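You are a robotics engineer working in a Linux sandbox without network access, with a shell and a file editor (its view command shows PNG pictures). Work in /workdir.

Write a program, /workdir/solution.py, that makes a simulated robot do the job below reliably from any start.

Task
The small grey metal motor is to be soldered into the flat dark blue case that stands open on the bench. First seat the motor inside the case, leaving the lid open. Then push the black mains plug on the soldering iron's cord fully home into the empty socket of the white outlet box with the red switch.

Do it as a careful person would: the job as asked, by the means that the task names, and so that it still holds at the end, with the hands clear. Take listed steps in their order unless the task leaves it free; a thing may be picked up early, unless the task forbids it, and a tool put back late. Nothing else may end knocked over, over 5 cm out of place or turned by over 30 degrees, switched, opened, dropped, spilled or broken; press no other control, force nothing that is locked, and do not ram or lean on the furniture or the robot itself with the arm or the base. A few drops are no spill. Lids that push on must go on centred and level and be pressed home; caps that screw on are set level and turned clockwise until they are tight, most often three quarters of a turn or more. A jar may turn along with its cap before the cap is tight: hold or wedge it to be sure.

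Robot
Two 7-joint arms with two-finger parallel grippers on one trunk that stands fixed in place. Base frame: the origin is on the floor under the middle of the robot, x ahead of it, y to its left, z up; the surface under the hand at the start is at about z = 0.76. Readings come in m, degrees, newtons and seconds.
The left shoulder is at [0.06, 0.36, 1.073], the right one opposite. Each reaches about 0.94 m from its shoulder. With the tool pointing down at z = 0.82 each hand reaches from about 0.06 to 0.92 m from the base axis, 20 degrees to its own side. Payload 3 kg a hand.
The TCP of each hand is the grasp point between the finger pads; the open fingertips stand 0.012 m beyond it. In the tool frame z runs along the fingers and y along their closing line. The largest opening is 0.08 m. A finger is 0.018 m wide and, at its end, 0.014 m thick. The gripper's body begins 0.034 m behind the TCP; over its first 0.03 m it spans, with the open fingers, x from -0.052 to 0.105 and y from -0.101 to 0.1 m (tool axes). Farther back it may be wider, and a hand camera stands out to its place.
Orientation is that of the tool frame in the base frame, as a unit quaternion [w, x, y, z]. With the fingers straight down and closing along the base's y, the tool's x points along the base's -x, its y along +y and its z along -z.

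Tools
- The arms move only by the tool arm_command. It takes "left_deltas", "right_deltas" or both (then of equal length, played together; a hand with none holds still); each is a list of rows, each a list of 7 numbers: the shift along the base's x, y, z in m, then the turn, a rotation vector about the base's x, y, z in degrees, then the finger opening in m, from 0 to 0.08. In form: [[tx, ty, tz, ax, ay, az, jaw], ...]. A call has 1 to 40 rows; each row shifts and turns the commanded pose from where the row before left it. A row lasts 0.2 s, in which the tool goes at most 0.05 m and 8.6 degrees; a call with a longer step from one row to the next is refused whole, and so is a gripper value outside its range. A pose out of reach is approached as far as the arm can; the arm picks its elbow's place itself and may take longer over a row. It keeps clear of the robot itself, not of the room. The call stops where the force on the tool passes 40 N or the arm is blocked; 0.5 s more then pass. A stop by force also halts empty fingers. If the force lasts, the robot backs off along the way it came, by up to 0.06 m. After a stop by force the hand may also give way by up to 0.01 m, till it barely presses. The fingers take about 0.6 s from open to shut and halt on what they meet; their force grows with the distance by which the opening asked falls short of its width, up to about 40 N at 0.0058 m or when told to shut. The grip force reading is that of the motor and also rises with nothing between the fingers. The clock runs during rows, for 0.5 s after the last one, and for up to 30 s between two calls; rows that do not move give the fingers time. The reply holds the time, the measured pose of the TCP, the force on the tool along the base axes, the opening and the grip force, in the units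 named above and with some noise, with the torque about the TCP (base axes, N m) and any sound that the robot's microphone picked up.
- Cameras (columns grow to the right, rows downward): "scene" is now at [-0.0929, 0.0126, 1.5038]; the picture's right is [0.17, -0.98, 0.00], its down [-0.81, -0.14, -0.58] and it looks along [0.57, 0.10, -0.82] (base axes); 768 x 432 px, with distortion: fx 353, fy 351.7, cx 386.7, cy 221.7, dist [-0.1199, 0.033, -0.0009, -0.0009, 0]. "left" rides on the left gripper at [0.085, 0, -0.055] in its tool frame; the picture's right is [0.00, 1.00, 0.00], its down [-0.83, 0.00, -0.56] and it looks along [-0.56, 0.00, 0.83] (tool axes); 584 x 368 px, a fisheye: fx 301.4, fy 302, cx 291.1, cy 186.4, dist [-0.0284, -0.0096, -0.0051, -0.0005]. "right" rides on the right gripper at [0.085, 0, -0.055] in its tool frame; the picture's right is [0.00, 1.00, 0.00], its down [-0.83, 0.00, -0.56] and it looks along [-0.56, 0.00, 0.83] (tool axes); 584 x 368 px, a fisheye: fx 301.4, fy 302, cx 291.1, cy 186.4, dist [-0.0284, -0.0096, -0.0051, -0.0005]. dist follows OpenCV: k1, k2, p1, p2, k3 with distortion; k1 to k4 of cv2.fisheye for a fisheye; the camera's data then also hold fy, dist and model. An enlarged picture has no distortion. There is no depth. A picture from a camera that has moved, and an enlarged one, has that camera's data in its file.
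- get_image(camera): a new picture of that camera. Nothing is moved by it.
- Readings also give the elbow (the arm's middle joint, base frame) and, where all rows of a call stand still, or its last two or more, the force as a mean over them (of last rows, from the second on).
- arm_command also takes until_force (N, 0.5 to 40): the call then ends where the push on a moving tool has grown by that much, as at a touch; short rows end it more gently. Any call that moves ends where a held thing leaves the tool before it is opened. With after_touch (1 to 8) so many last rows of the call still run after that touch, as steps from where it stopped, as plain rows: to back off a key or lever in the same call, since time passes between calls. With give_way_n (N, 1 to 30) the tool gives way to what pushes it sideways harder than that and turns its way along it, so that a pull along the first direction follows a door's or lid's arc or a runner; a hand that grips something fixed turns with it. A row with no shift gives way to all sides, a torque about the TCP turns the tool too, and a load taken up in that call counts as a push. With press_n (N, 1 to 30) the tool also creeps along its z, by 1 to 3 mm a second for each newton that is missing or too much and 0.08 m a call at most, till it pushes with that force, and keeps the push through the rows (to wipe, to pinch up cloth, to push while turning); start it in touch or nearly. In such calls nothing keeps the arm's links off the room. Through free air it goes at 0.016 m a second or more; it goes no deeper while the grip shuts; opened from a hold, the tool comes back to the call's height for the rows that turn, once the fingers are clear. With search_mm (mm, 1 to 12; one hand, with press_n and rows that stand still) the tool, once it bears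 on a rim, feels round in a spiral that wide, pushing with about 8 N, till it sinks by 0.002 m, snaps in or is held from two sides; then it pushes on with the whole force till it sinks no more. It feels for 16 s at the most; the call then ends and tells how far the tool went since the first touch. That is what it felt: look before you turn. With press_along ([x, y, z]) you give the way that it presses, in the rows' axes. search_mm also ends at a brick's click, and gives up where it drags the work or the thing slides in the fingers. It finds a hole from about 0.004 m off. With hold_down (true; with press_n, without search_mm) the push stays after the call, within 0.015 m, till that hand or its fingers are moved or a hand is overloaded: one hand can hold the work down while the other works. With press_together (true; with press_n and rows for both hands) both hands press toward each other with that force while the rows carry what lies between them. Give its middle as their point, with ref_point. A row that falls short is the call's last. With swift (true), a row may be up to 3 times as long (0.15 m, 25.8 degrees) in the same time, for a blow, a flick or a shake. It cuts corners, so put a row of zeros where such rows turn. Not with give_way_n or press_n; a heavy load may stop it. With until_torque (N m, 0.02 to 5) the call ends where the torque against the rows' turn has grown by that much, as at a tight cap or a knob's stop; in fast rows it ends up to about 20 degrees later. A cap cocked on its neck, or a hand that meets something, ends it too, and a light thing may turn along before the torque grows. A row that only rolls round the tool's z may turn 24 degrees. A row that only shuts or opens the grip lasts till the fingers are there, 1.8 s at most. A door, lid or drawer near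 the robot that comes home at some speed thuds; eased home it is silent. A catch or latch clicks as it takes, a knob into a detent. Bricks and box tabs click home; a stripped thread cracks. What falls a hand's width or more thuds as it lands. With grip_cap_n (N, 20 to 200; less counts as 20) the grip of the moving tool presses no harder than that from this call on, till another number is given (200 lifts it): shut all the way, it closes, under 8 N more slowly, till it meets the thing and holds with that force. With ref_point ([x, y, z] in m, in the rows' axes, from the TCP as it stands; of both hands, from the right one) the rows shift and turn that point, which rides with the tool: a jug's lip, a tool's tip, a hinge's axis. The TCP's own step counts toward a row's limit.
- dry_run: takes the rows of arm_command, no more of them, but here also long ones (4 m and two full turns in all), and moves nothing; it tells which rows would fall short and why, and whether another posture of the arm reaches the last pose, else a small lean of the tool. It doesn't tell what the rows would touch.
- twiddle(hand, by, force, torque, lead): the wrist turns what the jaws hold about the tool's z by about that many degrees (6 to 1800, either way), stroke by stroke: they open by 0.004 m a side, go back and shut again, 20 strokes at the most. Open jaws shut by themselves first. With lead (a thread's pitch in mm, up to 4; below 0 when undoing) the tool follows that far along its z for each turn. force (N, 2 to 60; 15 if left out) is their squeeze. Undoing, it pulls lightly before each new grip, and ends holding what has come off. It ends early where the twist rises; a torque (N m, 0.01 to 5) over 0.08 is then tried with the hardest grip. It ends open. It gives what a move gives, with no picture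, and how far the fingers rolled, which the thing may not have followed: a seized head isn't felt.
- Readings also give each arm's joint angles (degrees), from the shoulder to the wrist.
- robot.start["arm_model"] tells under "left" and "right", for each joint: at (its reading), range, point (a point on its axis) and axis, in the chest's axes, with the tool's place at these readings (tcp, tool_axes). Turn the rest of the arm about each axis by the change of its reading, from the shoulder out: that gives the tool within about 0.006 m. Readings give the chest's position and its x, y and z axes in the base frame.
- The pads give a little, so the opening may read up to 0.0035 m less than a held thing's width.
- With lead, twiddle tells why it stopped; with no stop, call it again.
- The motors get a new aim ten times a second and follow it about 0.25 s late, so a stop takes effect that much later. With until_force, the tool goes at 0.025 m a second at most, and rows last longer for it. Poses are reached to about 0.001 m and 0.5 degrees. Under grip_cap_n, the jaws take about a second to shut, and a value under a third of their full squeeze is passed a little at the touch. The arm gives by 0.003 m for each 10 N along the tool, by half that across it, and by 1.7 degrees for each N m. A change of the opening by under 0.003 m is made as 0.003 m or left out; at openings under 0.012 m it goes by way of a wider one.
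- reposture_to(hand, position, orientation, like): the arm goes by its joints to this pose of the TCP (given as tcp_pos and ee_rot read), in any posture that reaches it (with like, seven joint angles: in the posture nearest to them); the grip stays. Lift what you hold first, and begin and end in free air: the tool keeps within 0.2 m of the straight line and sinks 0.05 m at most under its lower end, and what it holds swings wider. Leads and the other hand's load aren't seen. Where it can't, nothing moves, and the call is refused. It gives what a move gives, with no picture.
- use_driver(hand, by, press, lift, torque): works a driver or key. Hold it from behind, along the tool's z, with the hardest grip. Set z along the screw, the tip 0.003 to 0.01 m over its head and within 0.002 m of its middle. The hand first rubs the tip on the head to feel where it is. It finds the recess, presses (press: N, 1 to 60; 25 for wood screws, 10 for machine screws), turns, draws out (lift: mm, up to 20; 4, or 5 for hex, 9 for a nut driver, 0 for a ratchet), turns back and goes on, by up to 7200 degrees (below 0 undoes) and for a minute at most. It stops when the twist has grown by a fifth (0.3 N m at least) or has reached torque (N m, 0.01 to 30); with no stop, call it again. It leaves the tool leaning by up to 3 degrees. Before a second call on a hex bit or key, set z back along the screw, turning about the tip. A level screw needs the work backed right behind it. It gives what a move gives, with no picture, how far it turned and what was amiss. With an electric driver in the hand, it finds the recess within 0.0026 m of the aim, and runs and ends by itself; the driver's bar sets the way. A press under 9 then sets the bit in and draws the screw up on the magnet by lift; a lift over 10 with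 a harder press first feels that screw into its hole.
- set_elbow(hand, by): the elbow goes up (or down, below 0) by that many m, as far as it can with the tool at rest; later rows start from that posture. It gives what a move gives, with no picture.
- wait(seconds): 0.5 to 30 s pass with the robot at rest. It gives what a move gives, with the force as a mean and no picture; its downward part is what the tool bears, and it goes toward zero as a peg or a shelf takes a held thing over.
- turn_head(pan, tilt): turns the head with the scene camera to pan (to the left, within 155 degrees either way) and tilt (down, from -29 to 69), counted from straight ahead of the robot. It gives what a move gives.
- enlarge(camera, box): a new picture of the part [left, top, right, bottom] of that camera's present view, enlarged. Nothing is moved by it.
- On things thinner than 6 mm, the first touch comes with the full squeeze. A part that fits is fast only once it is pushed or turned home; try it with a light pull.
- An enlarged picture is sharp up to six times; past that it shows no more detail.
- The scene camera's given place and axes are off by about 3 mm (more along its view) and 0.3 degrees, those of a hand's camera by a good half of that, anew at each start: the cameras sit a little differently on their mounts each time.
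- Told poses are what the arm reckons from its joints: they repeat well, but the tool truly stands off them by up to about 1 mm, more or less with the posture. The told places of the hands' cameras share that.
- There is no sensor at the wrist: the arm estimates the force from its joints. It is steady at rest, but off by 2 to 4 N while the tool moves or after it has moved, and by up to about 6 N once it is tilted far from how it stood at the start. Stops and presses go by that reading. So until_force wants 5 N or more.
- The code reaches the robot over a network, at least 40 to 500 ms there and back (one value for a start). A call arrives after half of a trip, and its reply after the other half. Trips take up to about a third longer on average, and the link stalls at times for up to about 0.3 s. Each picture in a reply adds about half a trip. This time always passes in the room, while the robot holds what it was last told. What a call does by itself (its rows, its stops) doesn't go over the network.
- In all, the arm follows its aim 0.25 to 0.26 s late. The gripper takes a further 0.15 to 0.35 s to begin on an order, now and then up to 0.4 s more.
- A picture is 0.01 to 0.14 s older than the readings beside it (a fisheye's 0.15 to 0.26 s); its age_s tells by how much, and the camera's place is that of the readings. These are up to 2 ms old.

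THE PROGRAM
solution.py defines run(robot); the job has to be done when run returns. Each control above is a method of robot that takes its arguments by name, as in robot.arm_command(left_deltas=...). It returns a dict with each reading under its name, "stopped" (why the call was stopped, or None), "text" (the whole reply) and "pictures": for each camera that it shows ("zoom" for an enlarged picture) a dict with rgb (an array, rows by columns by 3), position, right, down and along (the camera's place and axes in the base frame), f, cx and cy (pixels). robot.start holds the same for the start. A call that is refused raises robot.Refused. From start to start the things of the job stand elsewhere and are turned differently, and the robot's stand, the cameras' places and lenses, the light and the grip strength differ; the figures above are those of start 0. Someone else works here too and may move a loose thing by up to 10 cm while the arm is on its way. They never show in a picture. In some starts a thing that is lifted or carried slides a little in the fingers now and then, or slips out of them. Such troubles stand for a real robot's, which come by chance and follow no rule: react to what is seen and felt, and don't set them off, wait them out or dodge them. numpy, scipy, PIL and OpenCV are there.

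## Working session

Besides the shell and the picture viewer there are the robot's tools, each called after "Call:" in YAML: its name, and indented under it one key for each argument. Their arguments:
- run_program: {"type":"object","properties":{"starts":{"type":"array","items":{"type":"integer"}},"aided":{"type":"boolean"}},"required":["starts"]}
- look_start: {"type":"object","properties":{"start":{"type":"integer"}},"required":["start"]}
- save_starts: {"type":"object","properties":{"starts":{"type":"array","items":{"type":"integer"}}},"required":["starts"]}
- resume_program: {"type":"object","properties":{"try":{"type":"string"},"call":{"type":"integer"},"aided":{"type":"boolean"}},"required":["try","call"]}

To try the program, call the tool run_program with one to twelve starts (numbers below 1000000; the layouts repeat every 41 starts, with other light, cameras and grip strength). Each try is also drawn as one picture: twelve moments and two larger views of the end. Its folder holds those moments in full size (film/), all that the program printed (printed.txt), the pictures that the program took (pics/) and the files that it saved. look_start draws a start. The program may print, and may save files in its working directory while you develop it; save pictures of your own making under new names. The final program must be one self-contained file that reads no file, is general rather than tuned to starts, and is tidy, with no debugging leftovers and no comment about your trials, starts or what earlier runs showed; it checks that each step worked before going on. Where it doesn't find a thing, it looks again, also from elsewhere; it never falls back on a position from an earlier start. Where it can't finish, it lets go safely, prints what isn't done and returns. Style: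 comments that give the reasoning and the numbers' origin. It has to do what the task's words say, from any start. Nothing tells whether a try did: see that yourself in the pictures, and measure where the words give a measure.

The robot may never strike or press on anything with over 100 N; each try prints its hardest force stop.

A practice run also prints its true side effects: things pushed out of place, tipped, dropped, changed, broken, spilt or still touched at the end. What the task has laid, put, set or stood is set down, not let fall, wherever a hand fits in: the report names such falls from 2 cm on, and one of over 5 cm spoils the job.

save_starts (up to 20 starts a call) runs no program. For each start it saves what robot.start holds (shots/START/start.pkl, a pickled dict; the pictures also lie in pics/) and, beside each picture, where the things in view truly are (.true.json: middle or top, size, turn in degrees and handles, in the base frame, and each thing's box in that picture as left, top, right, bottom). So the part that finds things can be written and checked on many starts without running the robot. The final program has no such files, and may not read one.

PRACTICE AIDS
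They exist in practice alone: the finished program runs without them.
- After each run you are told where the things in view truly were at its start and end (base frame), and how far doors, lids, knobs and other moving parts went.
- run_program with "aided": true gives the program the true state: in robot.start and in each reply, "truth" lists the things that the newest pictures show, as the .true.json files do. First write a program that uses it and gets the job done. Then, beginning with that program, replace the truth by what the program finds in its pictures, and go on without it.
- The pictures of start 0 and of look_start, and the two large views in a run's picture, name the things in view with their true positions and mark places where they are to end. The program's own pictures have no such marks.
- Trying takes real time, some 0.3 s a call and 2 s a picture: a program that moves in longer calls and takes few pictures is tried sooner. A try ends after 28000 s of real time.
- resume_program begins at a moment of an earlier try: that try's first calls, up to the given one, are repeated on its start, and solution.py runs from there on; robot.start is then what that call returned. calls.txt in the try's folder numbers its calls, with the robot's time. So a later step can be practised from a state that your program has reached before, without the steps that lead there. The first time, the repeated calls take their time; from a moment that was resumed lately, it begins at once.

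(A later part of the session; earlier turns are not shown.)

```bash
cd /workdir; wc -l src/*.py; cat dev/build.sh; cat src/a_head.py src/b_fit.py
```

```text
  305 src/a_head.py
  191 src/b_fit.py
  115 src/c_rig.py
  382 src/d_scene.py
   78 src/e_job.py
  691 src/f_steps.py
    4 src/g_run.py
 1766 total
cd /workdir
cat src/a_head.py src/b_fit.py src/c_rig.py src/d_scene.py src/e_job.py src/f_steps.py > dev/core.py
if [ "$1" = final ]; then grep -v 'self\.note(' dev/core.py | python3 -c "
import sys
s=sys.stdin.read().replace('\n    def note(self, *a):\n        pass\n','')
sys.stdout.write(s+open('src/g_run.py').read())" > solution.py
else cat dev/core.py dev/logwrap.py > solution.py; fi
python3 -m py_compile solution.py && wc solution.py
"""Seat the motor in the open case, then push the iron's plug into the socket.

The things are found by colour and placed by fitting their outlines to
pictures from several cameras. Each move is first tried on a model of the arm,
because the light lid stands in the way and the socket lies at the very end of
the arm's reach: it is reached only with the fingers pitched forward. Where the
plug can't be picked up at that pitch, it is picked up more steeply and swung
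upright in the fingers by pushing its pins against the outlet's front edge.

Lengths are in m, angles in degrees, forces in N, places in the base frame.
"""
import contextlib
import itertools
from collections import namedtuple

import cv2
import numpy as np
from scipy import ndimage
from scipy.spatial.transform import Rotation as Rot

BENCH = 0.76                # the bench top, as the task gives it
UP = np.array([0.0, 0.0, 1.0])
SIDE = {"left": 1, "right": -1}

# Sizes of the things, measured from close pictures.
MOTOR_RADIUS, MOTOR_BODY, MOTOR_SHAFT = 0.0104, 0.026, 0.008
MOTOR = np.array([MOTOR_BODY, 2 * MOTOR_RADIUS, 2 * MOTOR_RADIUS])
CASE = np.array([0.078, 0.118, 0.017])      # the hinge runs along its -x edge
CASE_WALL, CASE_FLOOR = 0.002, 0.0045
LID, LID_OPEN = np.r_[CASE[:2], CASE_WALL], 95.0
PLUG = np.array([0.034, 0.034, 0.024])      # cord towards -x, pins down
PLUG_ROUNDING = 0.006
RELIEF_RADIUS, RELIEF_END = 0.0045, (-0.030, 0.0, 0.002)     # the cord's sleeve
PIN_LENGTH, PIN_SPACING, PIN_RADIUS = 0.019, 0.019, 0.002
TIPS = np.array([0.0, 0.0, -PLUG[2] / 2 - PIN_LENGTH])
PLATE_TOP = BENCH + 0.041   # the socket's flat face
PLATE_HALF = 0.042
SWITCH_OFFSET = 0.066       # from the socket's middle to the red switch
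OUTLET, OUTLET_MIDDLE = np.array([0.09, 0.146, 0.03]), (0, -0.027, -0.026)      # from the socket

PAD = 0.004                 # the middle of the pads lies this far past the TCP


class Setback(Exception):
    """A step didn't work out; the caller lets go, looks again and retries."""


# --------------------------------------------------------------- geometry
# A hand pose is (x, y, z, heading, pitch, roll) of the middle of the pads.
# With the fingers down, heading is the side where the hand's camera sits;
# pitch swings the fingertips to that side.

def other(hand):
    return "left" if hand == "right" else "right"


def turn(axes, angles):
    return Rot.from_euler(axes, angles, degrees=True).as_matrix()


def wrap(angle):
    return (angle + 180.0) % 360.0 - 180.0


def bearing(vector):
    return np.degrees(np.arctan2(vector[..., 1], vector[..., 0]))


def level(angle):
    """The level unit vector with that bearing."""
    return turn("z", angle)[..., 0]


def spacing(a, b):
    """The level distance between two places or poses."""
    return np.linalg.norm(a[:2] - b[:2])


def unit(vector):
    return vector / np.linalg.norm(vector, axis=-1, keepdims=True)


def tool_axes(pose):
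    return turn("ZXY", pose[..., [3, 5, 4]] + [0, 180, 0])


def pitched(pitch):
    """The tool's axes at that pitch and heading 0."""
    return tool_axes(np.r_[0, 0, 0, 0, pitch, 0.0])


def tool_point(pose):
    return pose[..., :3] - PAD * tool_axes(pose)[..., 2]


def pose_of(point, axes):
    heading, roll, pitch = Rot.from_matrix(axes * [1, -1, -1]).as_euler("ZXY", degrees=True)
    return np.r_[point, heading, -pitch, roll]


def shifted(pose, shift):
    return pose + np.r_[shift, 0, 0, 0]


def raised(pose, height):
    return shifted(pose, UP * max(0.0, height - pose[2]))


def upright(pose):
    return np.r_[pose[:4], 0, 0]


def sample(route, step, angle):
    """Poses along a route (or a batch of routes), its first one left out."""
    poses = []
    for a, b in zip(route, route[1:]):
        change = b - a
        count = max(1, np.linalg.norm(change[..., :3], axis=-1).max() / step,
                    np.linalg.norm(change[..., 3:], axis=-1).max() / angle)
        poses += list(np.linspace(a, b, int(np.ceil(count)) + 1)[1:])
    return np.array(poses)


def corners(size, middle=(0, 0, 0)):
    return np.array(list(itertools.product((-0.5, 0.5), repeat=3))) * size + middle


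def box_skin(size, step=0.007):
    """Points on the faces of a box round the origin."""
    lines = [np.linspace(-1, 1, max(2, int(side / step) + 1)) for side in size]
    grid = np.stack(np.meshgrid(*lines), -1).reshape(-1, 3)
    return grid[np.abs(grid).max(1) == 1] * size / 2


def on_case(case, points):
    """From the case's frame to the base frame; a case is (x, y, yaw, lid)."""
    return points @ turn("z", case[2]).T + [case[0], case[1], BENCH]


def off_case(case, points):
    """How far the points lie outside the case's walls, seen from above."""
    local = (points[..., :2] - case[:2]) @ turn("z", case[2])[:2, :2]
    return (np.abs(local) - CASE[:2] / 2).max(-1)


def on_lid(case, points):
    """The same from a frame in the middle of the lid."""
    from_hinge = points + [CASE[0] / 2, 0, CASE_WALL / 2]
    return on_case(case, from_hinge @ turn("y", -case[3]).T + [-CASE[0] / 2, 0, CASE[2]])


def wall_skin(case):
    tray = box_skin(CASE)
    return on_case(case, tray[(np.abs(tray[:, :2]) > CASE[:2] / 2 - 1e-6).any(1)] + UP * CASE[2] / 2)


def lid_skin(case):
    return on_lid(case, box_skin(LID))


def thing_axes(thing):
    """The motor and the plug are (x, y, z, yaw, roll, tilt) of the middle of
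    the body. Tilt lifts the motor's shaft, and swings the pins away from the cord."""
    return turn("ZXY", thing[..., 3:] * [1, 1, -1])


# ------------------------------------------------------- the arm as a model

class ArmModel:
    """Kinematics from robot.start["arm_model"], for many postures at once."""

    def __init__(self, model, chest, side):
        self.side = side
        self.zero = np.array(model["at"])
        self.low, self.high = np.array(model["range"]).T + [[3], [-3]]      # 3 degrees to spare
        self.low[3] = 31        # the elbow is straight, and useless, at 27
        self.points = np.array(model["point"]) + chest
        self.axes = unit(np.array(model["axis"]))
        self.tcp = np.array(model["tcp"]) + chest
        self.tool = Rot.from_matrix(np.array(model["tool_axes"]).T).as_matrix()

    def forward(self, joints):
        """The TCP, the tool's axes, and each joint's point and axis."""
        spin, shift = np.tile(np.eye(3), (len(joints), 1, 1)), np.zeros((len(joints), 3))
        points, axes = [], []
        for j, angle in enumerate(np.radians(joints - self.zero).T):
            points.append(spin @ self.points[j] + shift)
            axes.append(spin @ self.axes[j])
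            link = Rot.from_rotvec(axes[j] * angle[:, None])
            spin = link.as_matrix() @ spin
            shift = link.apply(shift - points[j]) + points[j]
        return spin @ self.tcp + shift, spin @ self.tool, np.stack(points, 1), np.stack(axes, 1)

    def follow(self, joints, poses):
        """Postures for the poses by least joint motion, as the robot moves,
        and what is left of the way (a radian counts as 0.3 m)."""
        goal, goal_axes = tool_point(poses), tool_axes(poses)
        for _ in range(6):
            tcp, tool, points, axes = self.forward(joints)
            error = np.c_[goal - tcp, 0.3 * Rot.from_matrix(goal_axes @ tool.swapaxes(1, 2)).as_rotvec()]
            miss = np.linalg.norm(error, axis=1)
            if miss.max() < 3e-4:
                break
            effect = np.concatenate([np.cross(axes, tcp[:, None] - points), 0.3 * axes], 2)
            for _ in range(2):      # the second time without joints at their stops
                normal = effect.swapaxes(1, 2) @ effect + 1e-4 * np.eye(6)
                step = np.degrees(effect @ np.linalg.solve(normal, error[..., None]))[..., 0]
                stuck = np.where(step < 0, joints <= self.low, joints >= self.high)
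                effect = effect * ~stuck[..., None]
            step /= np.maximum(1, np.abs(step).max(1, keepdims=True) / 20)
            joints = np.clip(joints + step, self.low, self.high)
        return joints, miss

    def posture(self, pose):
        """The posture in which the arm arrives at the pose from its start posture."""
        joints, start = self.zero[None], pose_of(self.tcp, self.tool)
        start[3] = 180 * self.side
        for step in sample([start, self.drawn_in(upright(raised(pose, 0.95))), pose], 0.04, 15):
            joints, _ = self.follow(joints, step[None])
        return joints[0]

    def overreach(self, pose):
        """How much too far the pose is. By the model, the wrist lies 0.207 up
        the tool's axis and 0.088 off it, and 0.719 from the shoulder with a
        straight elbow; 0.716 leaves the elbow some 11 degrees of bend."""
        fingers = tool_axes(pose)[:, 2]
        way = tool_point(pose) - 0.207 * fingers - self.points[1]
        return np.hypot(way @ fingers, np.linalg.norm(np.cross(way, fingers)) - 0.088) - 0.716

    def drawn_in(self, pose):
        """The pose, drawn towards the shoulder until it is easy to reach."""
        inward = unit((self.points[1] - pose[:3]) * [1, 1, 0])
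        return shifted(pose, inward * max(0.0, self.overreach(pose) + 0.025))

    def wrist_balls(self, joints):
        """Middles of balls of radius WRIST that cover the wrist and the forearm,
        which bulges towards the other arm."""
        tcp, tool, points, axes = self.forward(joints)
        wrist, inward, back = points[:, 5], -self.side * axes[:, 5], axes[:, 4]
        back = back * np.sign(back[0] @ (points[0, 3] - wrist[0]))
        balls = [wrist + a * inward + b * back for a, b in
                 ((0, 0), (0.04, 0), (0.08, 0), (0.075, 0.07), (0.04, 0.15), (0, 0.23))]
        balls += [tcp - d * tool[..., 2] for d in (0.145, 0.18, 0.215)]
        return np.stack(balls, 1)


WRIST = 0.058           # measured from pictures of the arm


def hand_boxes(gap):
    """The hand as boxes in the tool frame, as rows of (from, to) for x, y and
    z: measured from pictures that one hand took of the other."""
    boxes = [(-0.019, 0.019, -0.104, 0.104, -0.050, -0.033),    # the body
             (-0.027, 0.027, -0.104, 0.104, -0.075, -0.050),
             (-0.032, 0.032, -0.104, 0.104, -0.155, -0.075),
             (-0.053, -0.027, -0.018, 0.018, -0.086, -0.043),   # its connector
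             (0.072, 0.113, -0.016, 0.016, -0.085, -0.045),     # the camera
             (0.030, 0.080, -0.008, 0.008, -0.100, -0.068)]     # its bracket
    for half, inner, outer, z0, z1 in ((0.011, 0.011, 0.027, -0.036, -0.014),
                                       (0.010, 0.008, 0.021, -0.014, -0.006),
                                       (0.009, 0.000, 0.014, -0.006, 0.013)):
        boxes += [(-half, half, gap / 2 + inner, gap / 2 + outer, z0, z1),
                  (-half, half, -gap / 2 - outer, -gap / 2 - inner, z0, z1)]
    return np.array(boxes).reshape(-1, 3, 2)


AMPLE = 0.03            # more room than this makes no difference
BRUSHING = -0.005       # the model of the wrist is about that much too large
OUT_OF_REACH = -1       # the room on a route that the arm can't follow


def hand_room(pose, boxes, obstacles):
    """The least distance from the boxes to the obstacle points, and to the
    bench for all but the fingers."""
    middles, halves = boxes.mean(2), (boxes[..., 1] - boxes[..., 0]) / 2
    axes, tcp = tool_axes(pose), tool_point(pose)
    heights = tcp[2] + middles @ axes[2] - halves @ np.abs(axes[2]) - BENCH
    room = min(AMPLE, heights[:6].min())
    local = (obstacles - tcp) @ axes
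    local = local[((local > boxes[..., 0].min(0) - AMPLE) & (local < boxes[..., 1].max(0) + AMPLE)).all(1)]
    if len(local):
        outside = np.abs(local[:, None] - middles) - halves
        room = min(room, (np.linalg.norm(outside.clip(0), axis=2) + outside.max(2).clip(None, 0)).min())
    return room


def try_routes(model, joints, routes, boxes, obstacles):
    """End postures of the routes, and the least room along each. All routes
    have the same number of waypoints, and each has its own boxes."""
    routes = np.array(routes)
    joints = np.broadcast_to(joints, (len(routes), 7))
    room = np.full(len(routes), AMPLE)
    tall = obstacles[obstacles[:, 2] > BENCH + 0.03][::3]
    for poses in sample(routes.swapaxes(0, 1), 0.02, 10):
        joints, miss = model.follow(joints, poses)
        room[miss > 0.002] = OUT_OF_REACH
        balls = model.wrist_balls(joints)
        for i in np.flatnonzero(room > BRUSHING):
            low = balls[i][balls[i][:, 2] < tall[:, 2].max(initial=0) + WRIST + AMPLE]
            if len(low):
                room[i] = min(room[i], np.linalg.norm(low[:, None] - tall, axis=2).min() - WRIST)
            room[i] = min(room[i], hand_room(poses[i], boxes[i], obstacles))
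    return joints, room


# ---------------------------------------------------------------- pictures

def log_colours(rgb):
    """Brightness, redness and blueness as logarithms, so that the exposure,
    which changes with every picture, drops out of the last two."""
    red, green, blue = np.moveaxis(np.log(rgb + 2.0), -1, 0)
    return (red + green + blue) / 3, red - green, blue - red


def project(picture, points):
    """Columns and rows of the points in a picture; NaN outside its lens's field."""
    rays = points - picture["position"]
    x, y, z = (rays @ picture[axis] for axis in ("right", "down", "along"))
    k, slant = picture.get("dist"), np.arctan2(np.hypot(x, y), z)
    if picture.get("model") == "fisheye":
        scale = slant * np.polyval([*k[::-1], 1], slant ** 2) / np.hypot(x, y).clip(1e-9)
        u, v, field = x * scale, y * scale, np.radians(55)      # dark corners beyond
    else:
        u, v, field = x / z.clip(1e-3), y / z.clip(1e-3), np.radians(60)
        if picture.get("model") == "radial":
            r2 = u * u + v * v
            scale = np.polyval([k[4], k[1], k[0], 1], r2) + 2 * (k[2] * v + k[3] * u)
            u, v = u * scale + k[3] * r2, v * scale + k[2] * r2
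    pixels = np.array([picture["cx"] + picture["f"] * u, picture["cy"] + picture.get("fy", picture["f"]) * v])
    return np.where(slant < field, pixels, np.nan)


def sample_image(picture, image, points):
    """The image's values at the points; large grids go in slices, to spare memory."""
    if points.size > 300000:
        return np.concatenate([sample_image(picture, image, part) for part in np.array_split(points, 8)])
    return ndimage.map_coordinates(image, np.nan_to_num(project(picture, points)[::-1], nan=-9), order=1, cval=np.nan)


class Shot:
    """A picture as three measures, each from the yellow mat as that camera sees it.
    cool: 0 on the mat and about that on the wood, 0.27 on white, 0.4 on the motor
    and the plug, 0.55 to 0.9 on the case.
    red: 0.15 on the wood, over 0.6 on the switch.
    shade, the darkness against the 6 cm around: 0.5 in shadows, over 1.1 on the
    plug if it lies on the mat."""

    def __init__(self, camera, picture, tint, target, hands, looseness):
        self.camera, self.picture, self.eye = camera, picture, np.array(picture["position"])
        self.hands, self.looseness = hands, looseness
        self.pixel = np.linalg.norm(target - self.eye) / picture["f"]       # its size at the target
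        if picture.get("model") != "fisheye":
            self.pixel *= max(unit(target - self.eye) @ picture["along"], 0.5) ** 1.5
        self.light, red, blue = log_colours(cv2.GaussianBlur(picture["rgb"].astype(np.float32), (0, 0), 1))
        self.red, self.cool = red - tint[0], blue - tint[1]
        dull = ndimage.grey_opening(self.light, round(0.008 / self.pixel) | 1)      # without the shiny pins
        self.shade = (ndimage.grey_closing(dull, round(0.06 / self.pixel) | 1, mode="nearest") - self.light).clip(0)
        grey, not_blue = self.cool - self.red.clip(0), np.clip((0.7 - self.cool) / 0.2, 0, 1)
        self.looks = {"case": self.cool.clip(0, 0.5),
                      "plug": (grey + 0.4 * self.shade).clip(0, 0.8) * not_blue,
                      "motor": (grey + 0.2 * self.shade).clip(0, 0.5) * not_blue}

    def at(self, image, points):
        return sample_image(self.picture, image, points)

    def hidden(self, points, blocks, margin=0.003):
        """Which of the points lie behind a hand or a block (origin, axes, boxes)."""
        flat = points.reshape(-1, 3)
        hidden = np.zeros(len(flat), bool)
        for origin, axes, boxes in self.hands + blocks:
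            boxes = boxes + [-margin, margin] - ((self.eye - origin) @ axes)[:, None]
            boxes = boxes[(boxes.prod(2) > 0).any(1)]       # not the camera's own housing
            scales = 1 / (axes.T @ (flat - self.eye).T + 1e-12)
            for part in np.array_split(boxes, 1 + len(boxes) * len(flat) // 100000):
                low, high = part[..., :1] * scales, part[..., 1:] * scales
                enter, leave = np.minimum(low, high).max(1), np.maximum(low, high).min(1)
                hidden |= (enter.clip(0) < leave.clip(None, 1)).any(0)
        return hidden.reshape(points.shape[:-1])


def block(origin, axes, size):
    return origin, axes, np.array([-size / 2, size / 2]).T[None]


# ---------------------------------------------------------- fitting outlines

def rod(radius, start, end):
    """Points round both ends of a cylinder that runs along x or z."""
    ring = radius * level(np.arange(0, 360, 15.0)[:, None])
    if start[0] != end[0]:
        ring = ring[:, ::-1]
    return np.r_[ring + start, ring + end]


def rounded_box(size, radius):
    ball = unit(box_skin(np.ones(3), 0.13))
    return np.sign(ball) * (size / 2 - radius) + radius * ball


# The plug's round edges mirror the bench, so it looks 0.5 mm smaller than it is.
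RIGID_PARTS = {
    "motor": [rod(MOTOR_RADIUS, (-MOTOR_BODY / 2, 0, 0), (MOTOR_BODY / 2, 0, 0)),
              rod(0.001, (MOTOR_BODY / 2, 0, 0), (MOTOR_BODY / 2 + MOTOR_SHAFT, 0, 0))],
    "plug": [rounded_box(PLUG - 0.0005, PLUG_ROUNDING),
             rod(RELIEF_RADIUS, (0, 0, RELIEF_END[2]), RELIEF_END),
             *(rod(PIN_RADIUS, (0, y, 0), (0, y, TIPS[2])) for y in (-PIN_SPACING / 2, PIN_SPACING / 2))]}


def convex_parts(thing, poses):
    """The corners of each part of a thing, in each of the poses."""
    if thing == "case":
        tray, lid = corners(CASE, UP * CASE[2] / 2), corners(LID)
        return [np.array([on_case(case, tray) for case in poses]), np.array([on_lid(case, lid) for case in poses])]
    return [poses[:, None, :3] + part @ thing_axes(poses).swapaxes(1, 2) for part in RIGID_PARTS[thing]]


def outline(parts, eye, step):
    """Points along the outline of the parts as seen from the eye, in each of the
    poses, and the outward normals there. The first pose picks the points."""
    pieces, cones = [], []
    for part in parts:
        middle, rays = part[0].mean(0), part[0] - eye
        ahead, *across = np.linalg.svd([middle - eye])[2]
        flat = rays @ np.transpose(across) / (rays @ ahead)[:, None]
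        hull = cv2.convexHull(flat.astype(np.float32), returnPoints=False)[:, 0]
        ring = part[:, np.r_[hull, hull[0]]]
        sides = np.diff(ring, axis=1)
        normals = np.cross(sides[0], unit(rays[hull]))
        ends = np.r_[0, np.cumsum(np.linalg.norm(normals, axis=1))]
        normals = unit(normals) * np.sign((normals @ (eye - middle)).sum())
        side, share = np.divmod(np.interp(np.arange(0, ends[-1], step), ends, np.arange(len(ends))), 1)
        side = side.astype(int)
        pieces.append((ring[:, side] + sides[:, side] * share[:, None], normals[side]))
        cones.append(normals)
    points, normals = np.concatenate([p for p, _ in pieces], 1), np.concatenate([n for _, n in pieces])
    outer = np.all([((points[0] - eye) @ cone.T).max(1) > -1e-4 for cone in cones], axis=0)
    return points[:, outer], normals[outer]


def find_edges(shot, image, points, normals, window):
    """How far out from each point the image drops within the window, and how
    clearly (0 to 1; NaN outside the picture). A drop of 0.25 is a clear edge."""
    profiles = shot.at(image, points[:, None] + normals[:, None] * np.linspace(-window, window, 12)[:, None])
    outer = profiles[:, -2:].mean(1)
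    drop = profiles[:, :2].mean(1) - outer
    share = np.clip((profiles - outer[:, None]) / drop.clip(0.01)[:, None], 0, 1).mean(1)
    offset = 2 * share - 1
    return offset * window * 12 / 11, np.clip(drop / 0.25, 0, 1) * (1 - offset ** 2)


class Fit(namedtuple("Fit", "pose match seen views")):
    """Seen is the length of outline in view, match the share of it that shows as
    an edge, views the number of shots with 3 cm of it or more."""

    def worth(self):
        return (self.match - 0.3) * self.seen


BROAD, COARSE, FINE = (25, 25, 18, 18, 12), (8, 8, 6, 6, 4, 4, 3), (4, 3, 3, 2, 2, 1.5, 1.5, 1.2, 1.2)     # windows, mm


def fit(thing, start, spread, shots, blocks, windows, floor=None):
    """The pose at which a thing's outline lies on the edges in the shots, by
    Gauss-Newton steps within ever narrower windows. Spread is how sure the start
    is. Besides the pose, each shot has four unknowns: its camera's error of
    place, and up to a pixel by which blur swells the thing. With a floor (a
    height), the thing is drawn to rest on it."""
    count, step = len(start), 0.006 if thing == "case" else 0.002
    state = np.zeros(count + 4 * len(shots))       # in units of each unknown's spread
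    for window in windows:
        parts = convex_parts(thing, start + spread * (state[:count] + 0.01 * np.eye(count + 1, count, -1)))
        rows, misses, hits = [np.eye(len(state))], [-state], []
        for shot, own in zip(shots, range(count, len(state), 4)):
            points, normals = outline(parts, shot.eye, step)
            spots = points[0] + shot.looseness * state[own:own + 3] + shot.pixel * state[own + 3] * normals
            reach = max(window / 1000, 3.5 * shot.pixel)
            offsets, clear = find_edges(shot, shot.looks[thing], spots, normals, reach)
            seen = np.isfinite(clear) & ~shot.hidden(points[0], blocks)
            row = np.zeros((len(spots), len(state)))
            row[:, :count] = ((points[1:] - points[0]) * normals).sum(2).T / 0.01
            row[:, own:own + 3], row[:, own + 3] = shot.looseness * normals, shot.pixel
            weights = clear[seen] / (0.6 * reach)
            rows.append(row[seen] * weights[:, None])
            misses.append(offsets[seen] * weights)
            hits.append(clear[seen])
        if floor is not None:
            lowest = np.concatenate(parts, 1)[..., 2].min(1) - floor
            leeway = np.hypot(0.0015, max(lowest[0], 0) / 2)       # it may lie on the cord or a rim
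            rows.append([np.pad((lowest[1:] - lowest[0]) / 0.01, (0, 4 * len(shots))) / leeway])
            misses.append([-lowest[0] / leeway])
        rows = np.concatenate(rows)
        state += np.linalg.solve(rows.T @ rows, rows.T @ np.concatenate(misses))
    views, hits = sum(len(hit) * step > 0.03 for hit in hits), np.concatenate(hits)
    return Fit(start + spread * state[:count], hits.sum() / max(len(hits), 1), len(hits) * step, views)
```

```bash
cd /workdir; cat src/c_rig.py
```

```text
# --------------------------------------------------------------- the robot

class Rig:
    """The robot's controls in terms of poses and routes."""

    def __init__(self, robot):
        self.robot = robot
        self.now = robot.start
        chest = np.array(robot.start["chest position"])
        self.models = {h: ArmModel(robot.start["arm_model"][h], chest, side) for h, side in SIDE.items()}
        self.heading = {h: 180.0 * side for h, side in SIDE.items()}
        self.jaw = dict.fromkeys(SIDE, 0.08)
        self.aim = {h: self.pose(h) for h in SIDE}       # the commanded poses
        self.snapped = False

    def call(self, control, **arguments):
        try:
            reply = getattr(self.robot, control)(**arguments)
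        except self.robot.Refused as refusal:
            raise Setback(f"{control} was refused: {refusal}") from None
        if "left_tcp_pos" in reply:
            self.now = reply
        self.snapped |= "snap" in reply["text"]
        return reply

    def pose(self, hand):
        """The measured pose, its heading counted on through whole turns."""
        w, x, y, z = self.now[hand + "_ee_rot"]
        axes = Rot.from_quat([x, y, z, w]).as_matrix()
        pose = pose_of(self.now[hand + "_tcp_pos"] + PAD * axes[:, 2], axes)
        pose[3] = self.heading[hand] + wrap(pose[3] - self.heading[hand])
        return pose

    def joints(self, hand):
        return np.array(self.now[hand + "_joint angles"])

    def load(self, hand):
        """The force on the tool and the torque about the TCP, as two rows."""
        return np.array([self.now[hand + "_contact_force"], self.now[hand + "_moment"]])

    def gap(self, hand):
        return self.now[hand + "_finger_gap"]

    def rows(self, hand, poses):
        axes = tool_axes(poses)
        turns = np.degrees(Rot.from_matrix(axes[1:] @ axes[:-1].swapaxes(1, 2)).as_rotvec())
        return np.c_[np.diff(tool_point(poses), axis=0), turns, np.full(len(turns), self.jaw[hand])].tolist()

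    def move(self, hand, route, speed=0.2, touch=None):
        """Follow the route from the measured pose, which also takes out what the
        last move fell short. With touch (N), stop at a contact and say so. A row
        lasts 0.2 s and may turn 8.6 degrees; a call takes 40 of them."""
        route = [self.pose(hand), *route]
        poses = np.r_[[route[0]], sample(route, 0.2 * speed, min(7.0, 60 * speed))]
        for first in range(0, len(poses) - 1, 40):
            part = poses[first:first + 41]
            limit = {"until_force": touch} if touch else {}
            reply = self.call("arm_command", **{hand + "_deltas": self.rows(hand, part)}, **limit)
            self.heading[hand] = (part[:, 3].min() + part[:, 3].max()) / 2
            reached = self.pose(hand)
            self.heading[hand], self.aim[hand] = reached[3], reached
            if touch and "as much as was asked" in (reply["stopped"] or ""):
                return True
            if reply["stopped"]:
                raise Setback(reply["stopped"])
            if np.linalg.norm((reached - part[-1]) * [1, 1, 1, 0.003, 0.003, 0.003]) > 0.02:
                raise Setback("the hand fell short of its goal")
        return False

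    def settle(self, hand, pose):
        """Go to the pose, and correct until it is met within half a millimetre."""
        for _ in range(3):
            self.move(hand, [pose, pose], speed=0.04)
            if np.linalg.norm((self.pose(hand) - pose)[:3]) < 0.0005:
                break

    def nudge(self, hand, change):
        """Change the commanded pose slowly, in contact, and wait for the force."""
        goal = self.aim[hand] + change
        poses = np.r_[[self.aim[hand]], sample([self.aim[hand], goal], 0.003, 1.0), [goal, goal]]
        reply = self.call("arm_command", **{hand + "_deltas": self.rows(hand, poses)})
        self.aim[hand] = self.pose(hand) if reply["stopped"] else goal

    def unload(self, hand):
        """Take the commanded pose back to where the hand is. A hand that lets
        go while it presses would leap onto what lies under it."""
        for _ in range(3):
            give = self.pose(hand) - self.aim[hand]
            if np.linalg.norm(give[:3]) < 0.0015:
                break
            self.nudge(hand, give)

    def grip(self, hand, opening, force=200):
        self.jaw[hand] = opening
        self.call("arm_command", **{hand + "_deltas": [[0] * 6 + [opening]]}, grip_cap_n=force)
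        return self.gap(hand)

    def swing(self, hand, pose):
        """Go to a pose by the joints, which also unwinds the arm."""
        x, y, z, w = Rot.from_matrix(tool_axes(pose)).as_quat()
        self.call("reposture_to", hand=hand, position=tool_point(pose).tolist(), orientation=[w, x, y, z],
                  like=self.models[hand].posture(pose).tolist())
        self.heading[hand], self.aim[hand] = pose[3], pose

    def can_follow(self, hand, route):
        """The robot's own word on a route; it also knows where its body is."""
        route = [self.pose(hand), *route]
        poses = np.r_[[route[0]], sample(route, 0.3, 45)]
        reply = self.call("dry_run", **{hand + "_deltas": self.rows(hand, poses)[:40]})
        return "would fall short" not in reply["text"]

    def picture(self, camera):
        return self.call("get_image", camera=camera)["pictures"][camera]
```

```bash
cd /workdir; cat src/e_job.py
```

```text
# ---------------------------------------------------------------- planning

# A leg is a route, the boxes that travel along it, and the room it must have.
# A plan's first leg leads over the thing, its second down to it and up again.
# One that only moves the thing aside tells at what pitch to let it go.
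Leg = namedtuple("Leg", "route boxes least")
Plan = namedtuple("Plan", "cost hand opening legs grasp aside", defaults=[None])
OutletWay = namedtuple("OutletWay", "waiting arc before route")
CLOSE, CLEAR = 0.002, 0.010     # least room next to a thing, and on the way
HOVER = BENCH + 0.15            # the fingertips then pass 4 cm over the lid
CARRY = BENCH + 0.13            # lower, as a thing may slip out
SKIM = BENCH + 0.055            # for the motor, which would bounce far; over all but the lid
PITCHES = (-30, -20, -10, 0, 15, 30, 45)        # further back, the camera meets the bench
MOTOR_AHEAD = 0.004             # pads off the motor's middle: more room at the lid

# A box in the tool frame round each thing, however it is held, and the gaps that
# the fingers may read on it: its widths, less the 3.5 mm that the pads give.
LOADS = {"motor": np.array([[(-0.022, 0.022), (-0.012, 0.012), (-0.010, 0.020)]]),
         "plug": np.array([[(-0.035, 0.035), (-0.018, 0.018), (-0.015, 0.040)]])}
GAPS = {"motor": (0.017, 0.036), "plug": (0.031, 0.0368)}
# The plug gets the full grip. The motor is light and round, and might shoot out of a hard one.
GRIPS = {"motor": 20, "plug": 200}


def windings(pose, hand):
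    """The pose with each count of whole turns that the wrist, helped by the
    arm, might manage; the model has the last word."""
    for turns in range(-2, 3):
        heading = wrap(pose[3]) + 360 * turns
        if -110 < heading * SIDE[hand] < 310:
            yield np.r_[pose[:3], heading, pose[4:]]


def apart(pose, goal):
    """How far two poses differ, 5 degrees counting as 0.01 m."""
    return np.linalg.norm((pose - goal) * [1, 1, 1, 0.002, 0.002, 0.002])


def tightness(room):
    """The cost of passing close by: nothing from 15 mm on, 1 at a touch."""
    return max(0.0, 1 - room / 0.015)


def way_out(pose, boxes, obstacles, case):
    """The best of a few ways out of a grasp: its room, and two shifts from the
    pose. The first keeps the thing between the fingers until they are past it.
    Leaning away from the lid is preferred near it, as that keeps the cord off it."""
    lid, (_, across, along) = lid_skin(case), tool_axes(pose).T
    away = pose[:3] - lid[np.linalg.norm(lid - pose[:3], axis=1).argmin()]
    ways = [UP, -along, unit(UP + 0.45 * unit(away * [1, 1, 0]))]
    if np.linalg.norm(away) < 0.08:
        ways.reverse()
    choices = []
    for rank, way in enumerate(ways):
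        free = 0.03 * unit(way - (way @ across) * across)
        shifts = [0 * free, free / 2, free, free + 0.02 * way, free + 0.04 * way, free + 0.06 * way]
        room = min(hand_room(shifted(pose, shift), boxes, obstacles) for shift in shifts)
        choices.append((min(room, 0.015) - 0.001 * rank, room, free, shifts[-1]))
    return max(choices, key=lambda choice: choice[0])[1:]


def pad_lift(pitch):
    """How high the pads' middle must be for the lowest corner of the 18 mm
    pads to stay 3 mm over what the thing lies on."""
    angle = np.radians(abs(pitch))
    return 0.009 * (np.cos(angle) + np.sin(angle)) + 0.003


def held_as(tips, pitch):
    """The hold on an upright plug whose tips lie there from the pads."""
    return Held(pitched(pitch).T @ tips, pitch)


def swung(held, pitch):
    """The hold after the plug has swung between the pads to that pitch."""
    return Held(turn("y", held.pitch - pitch) @ held.tips, pitch)
```

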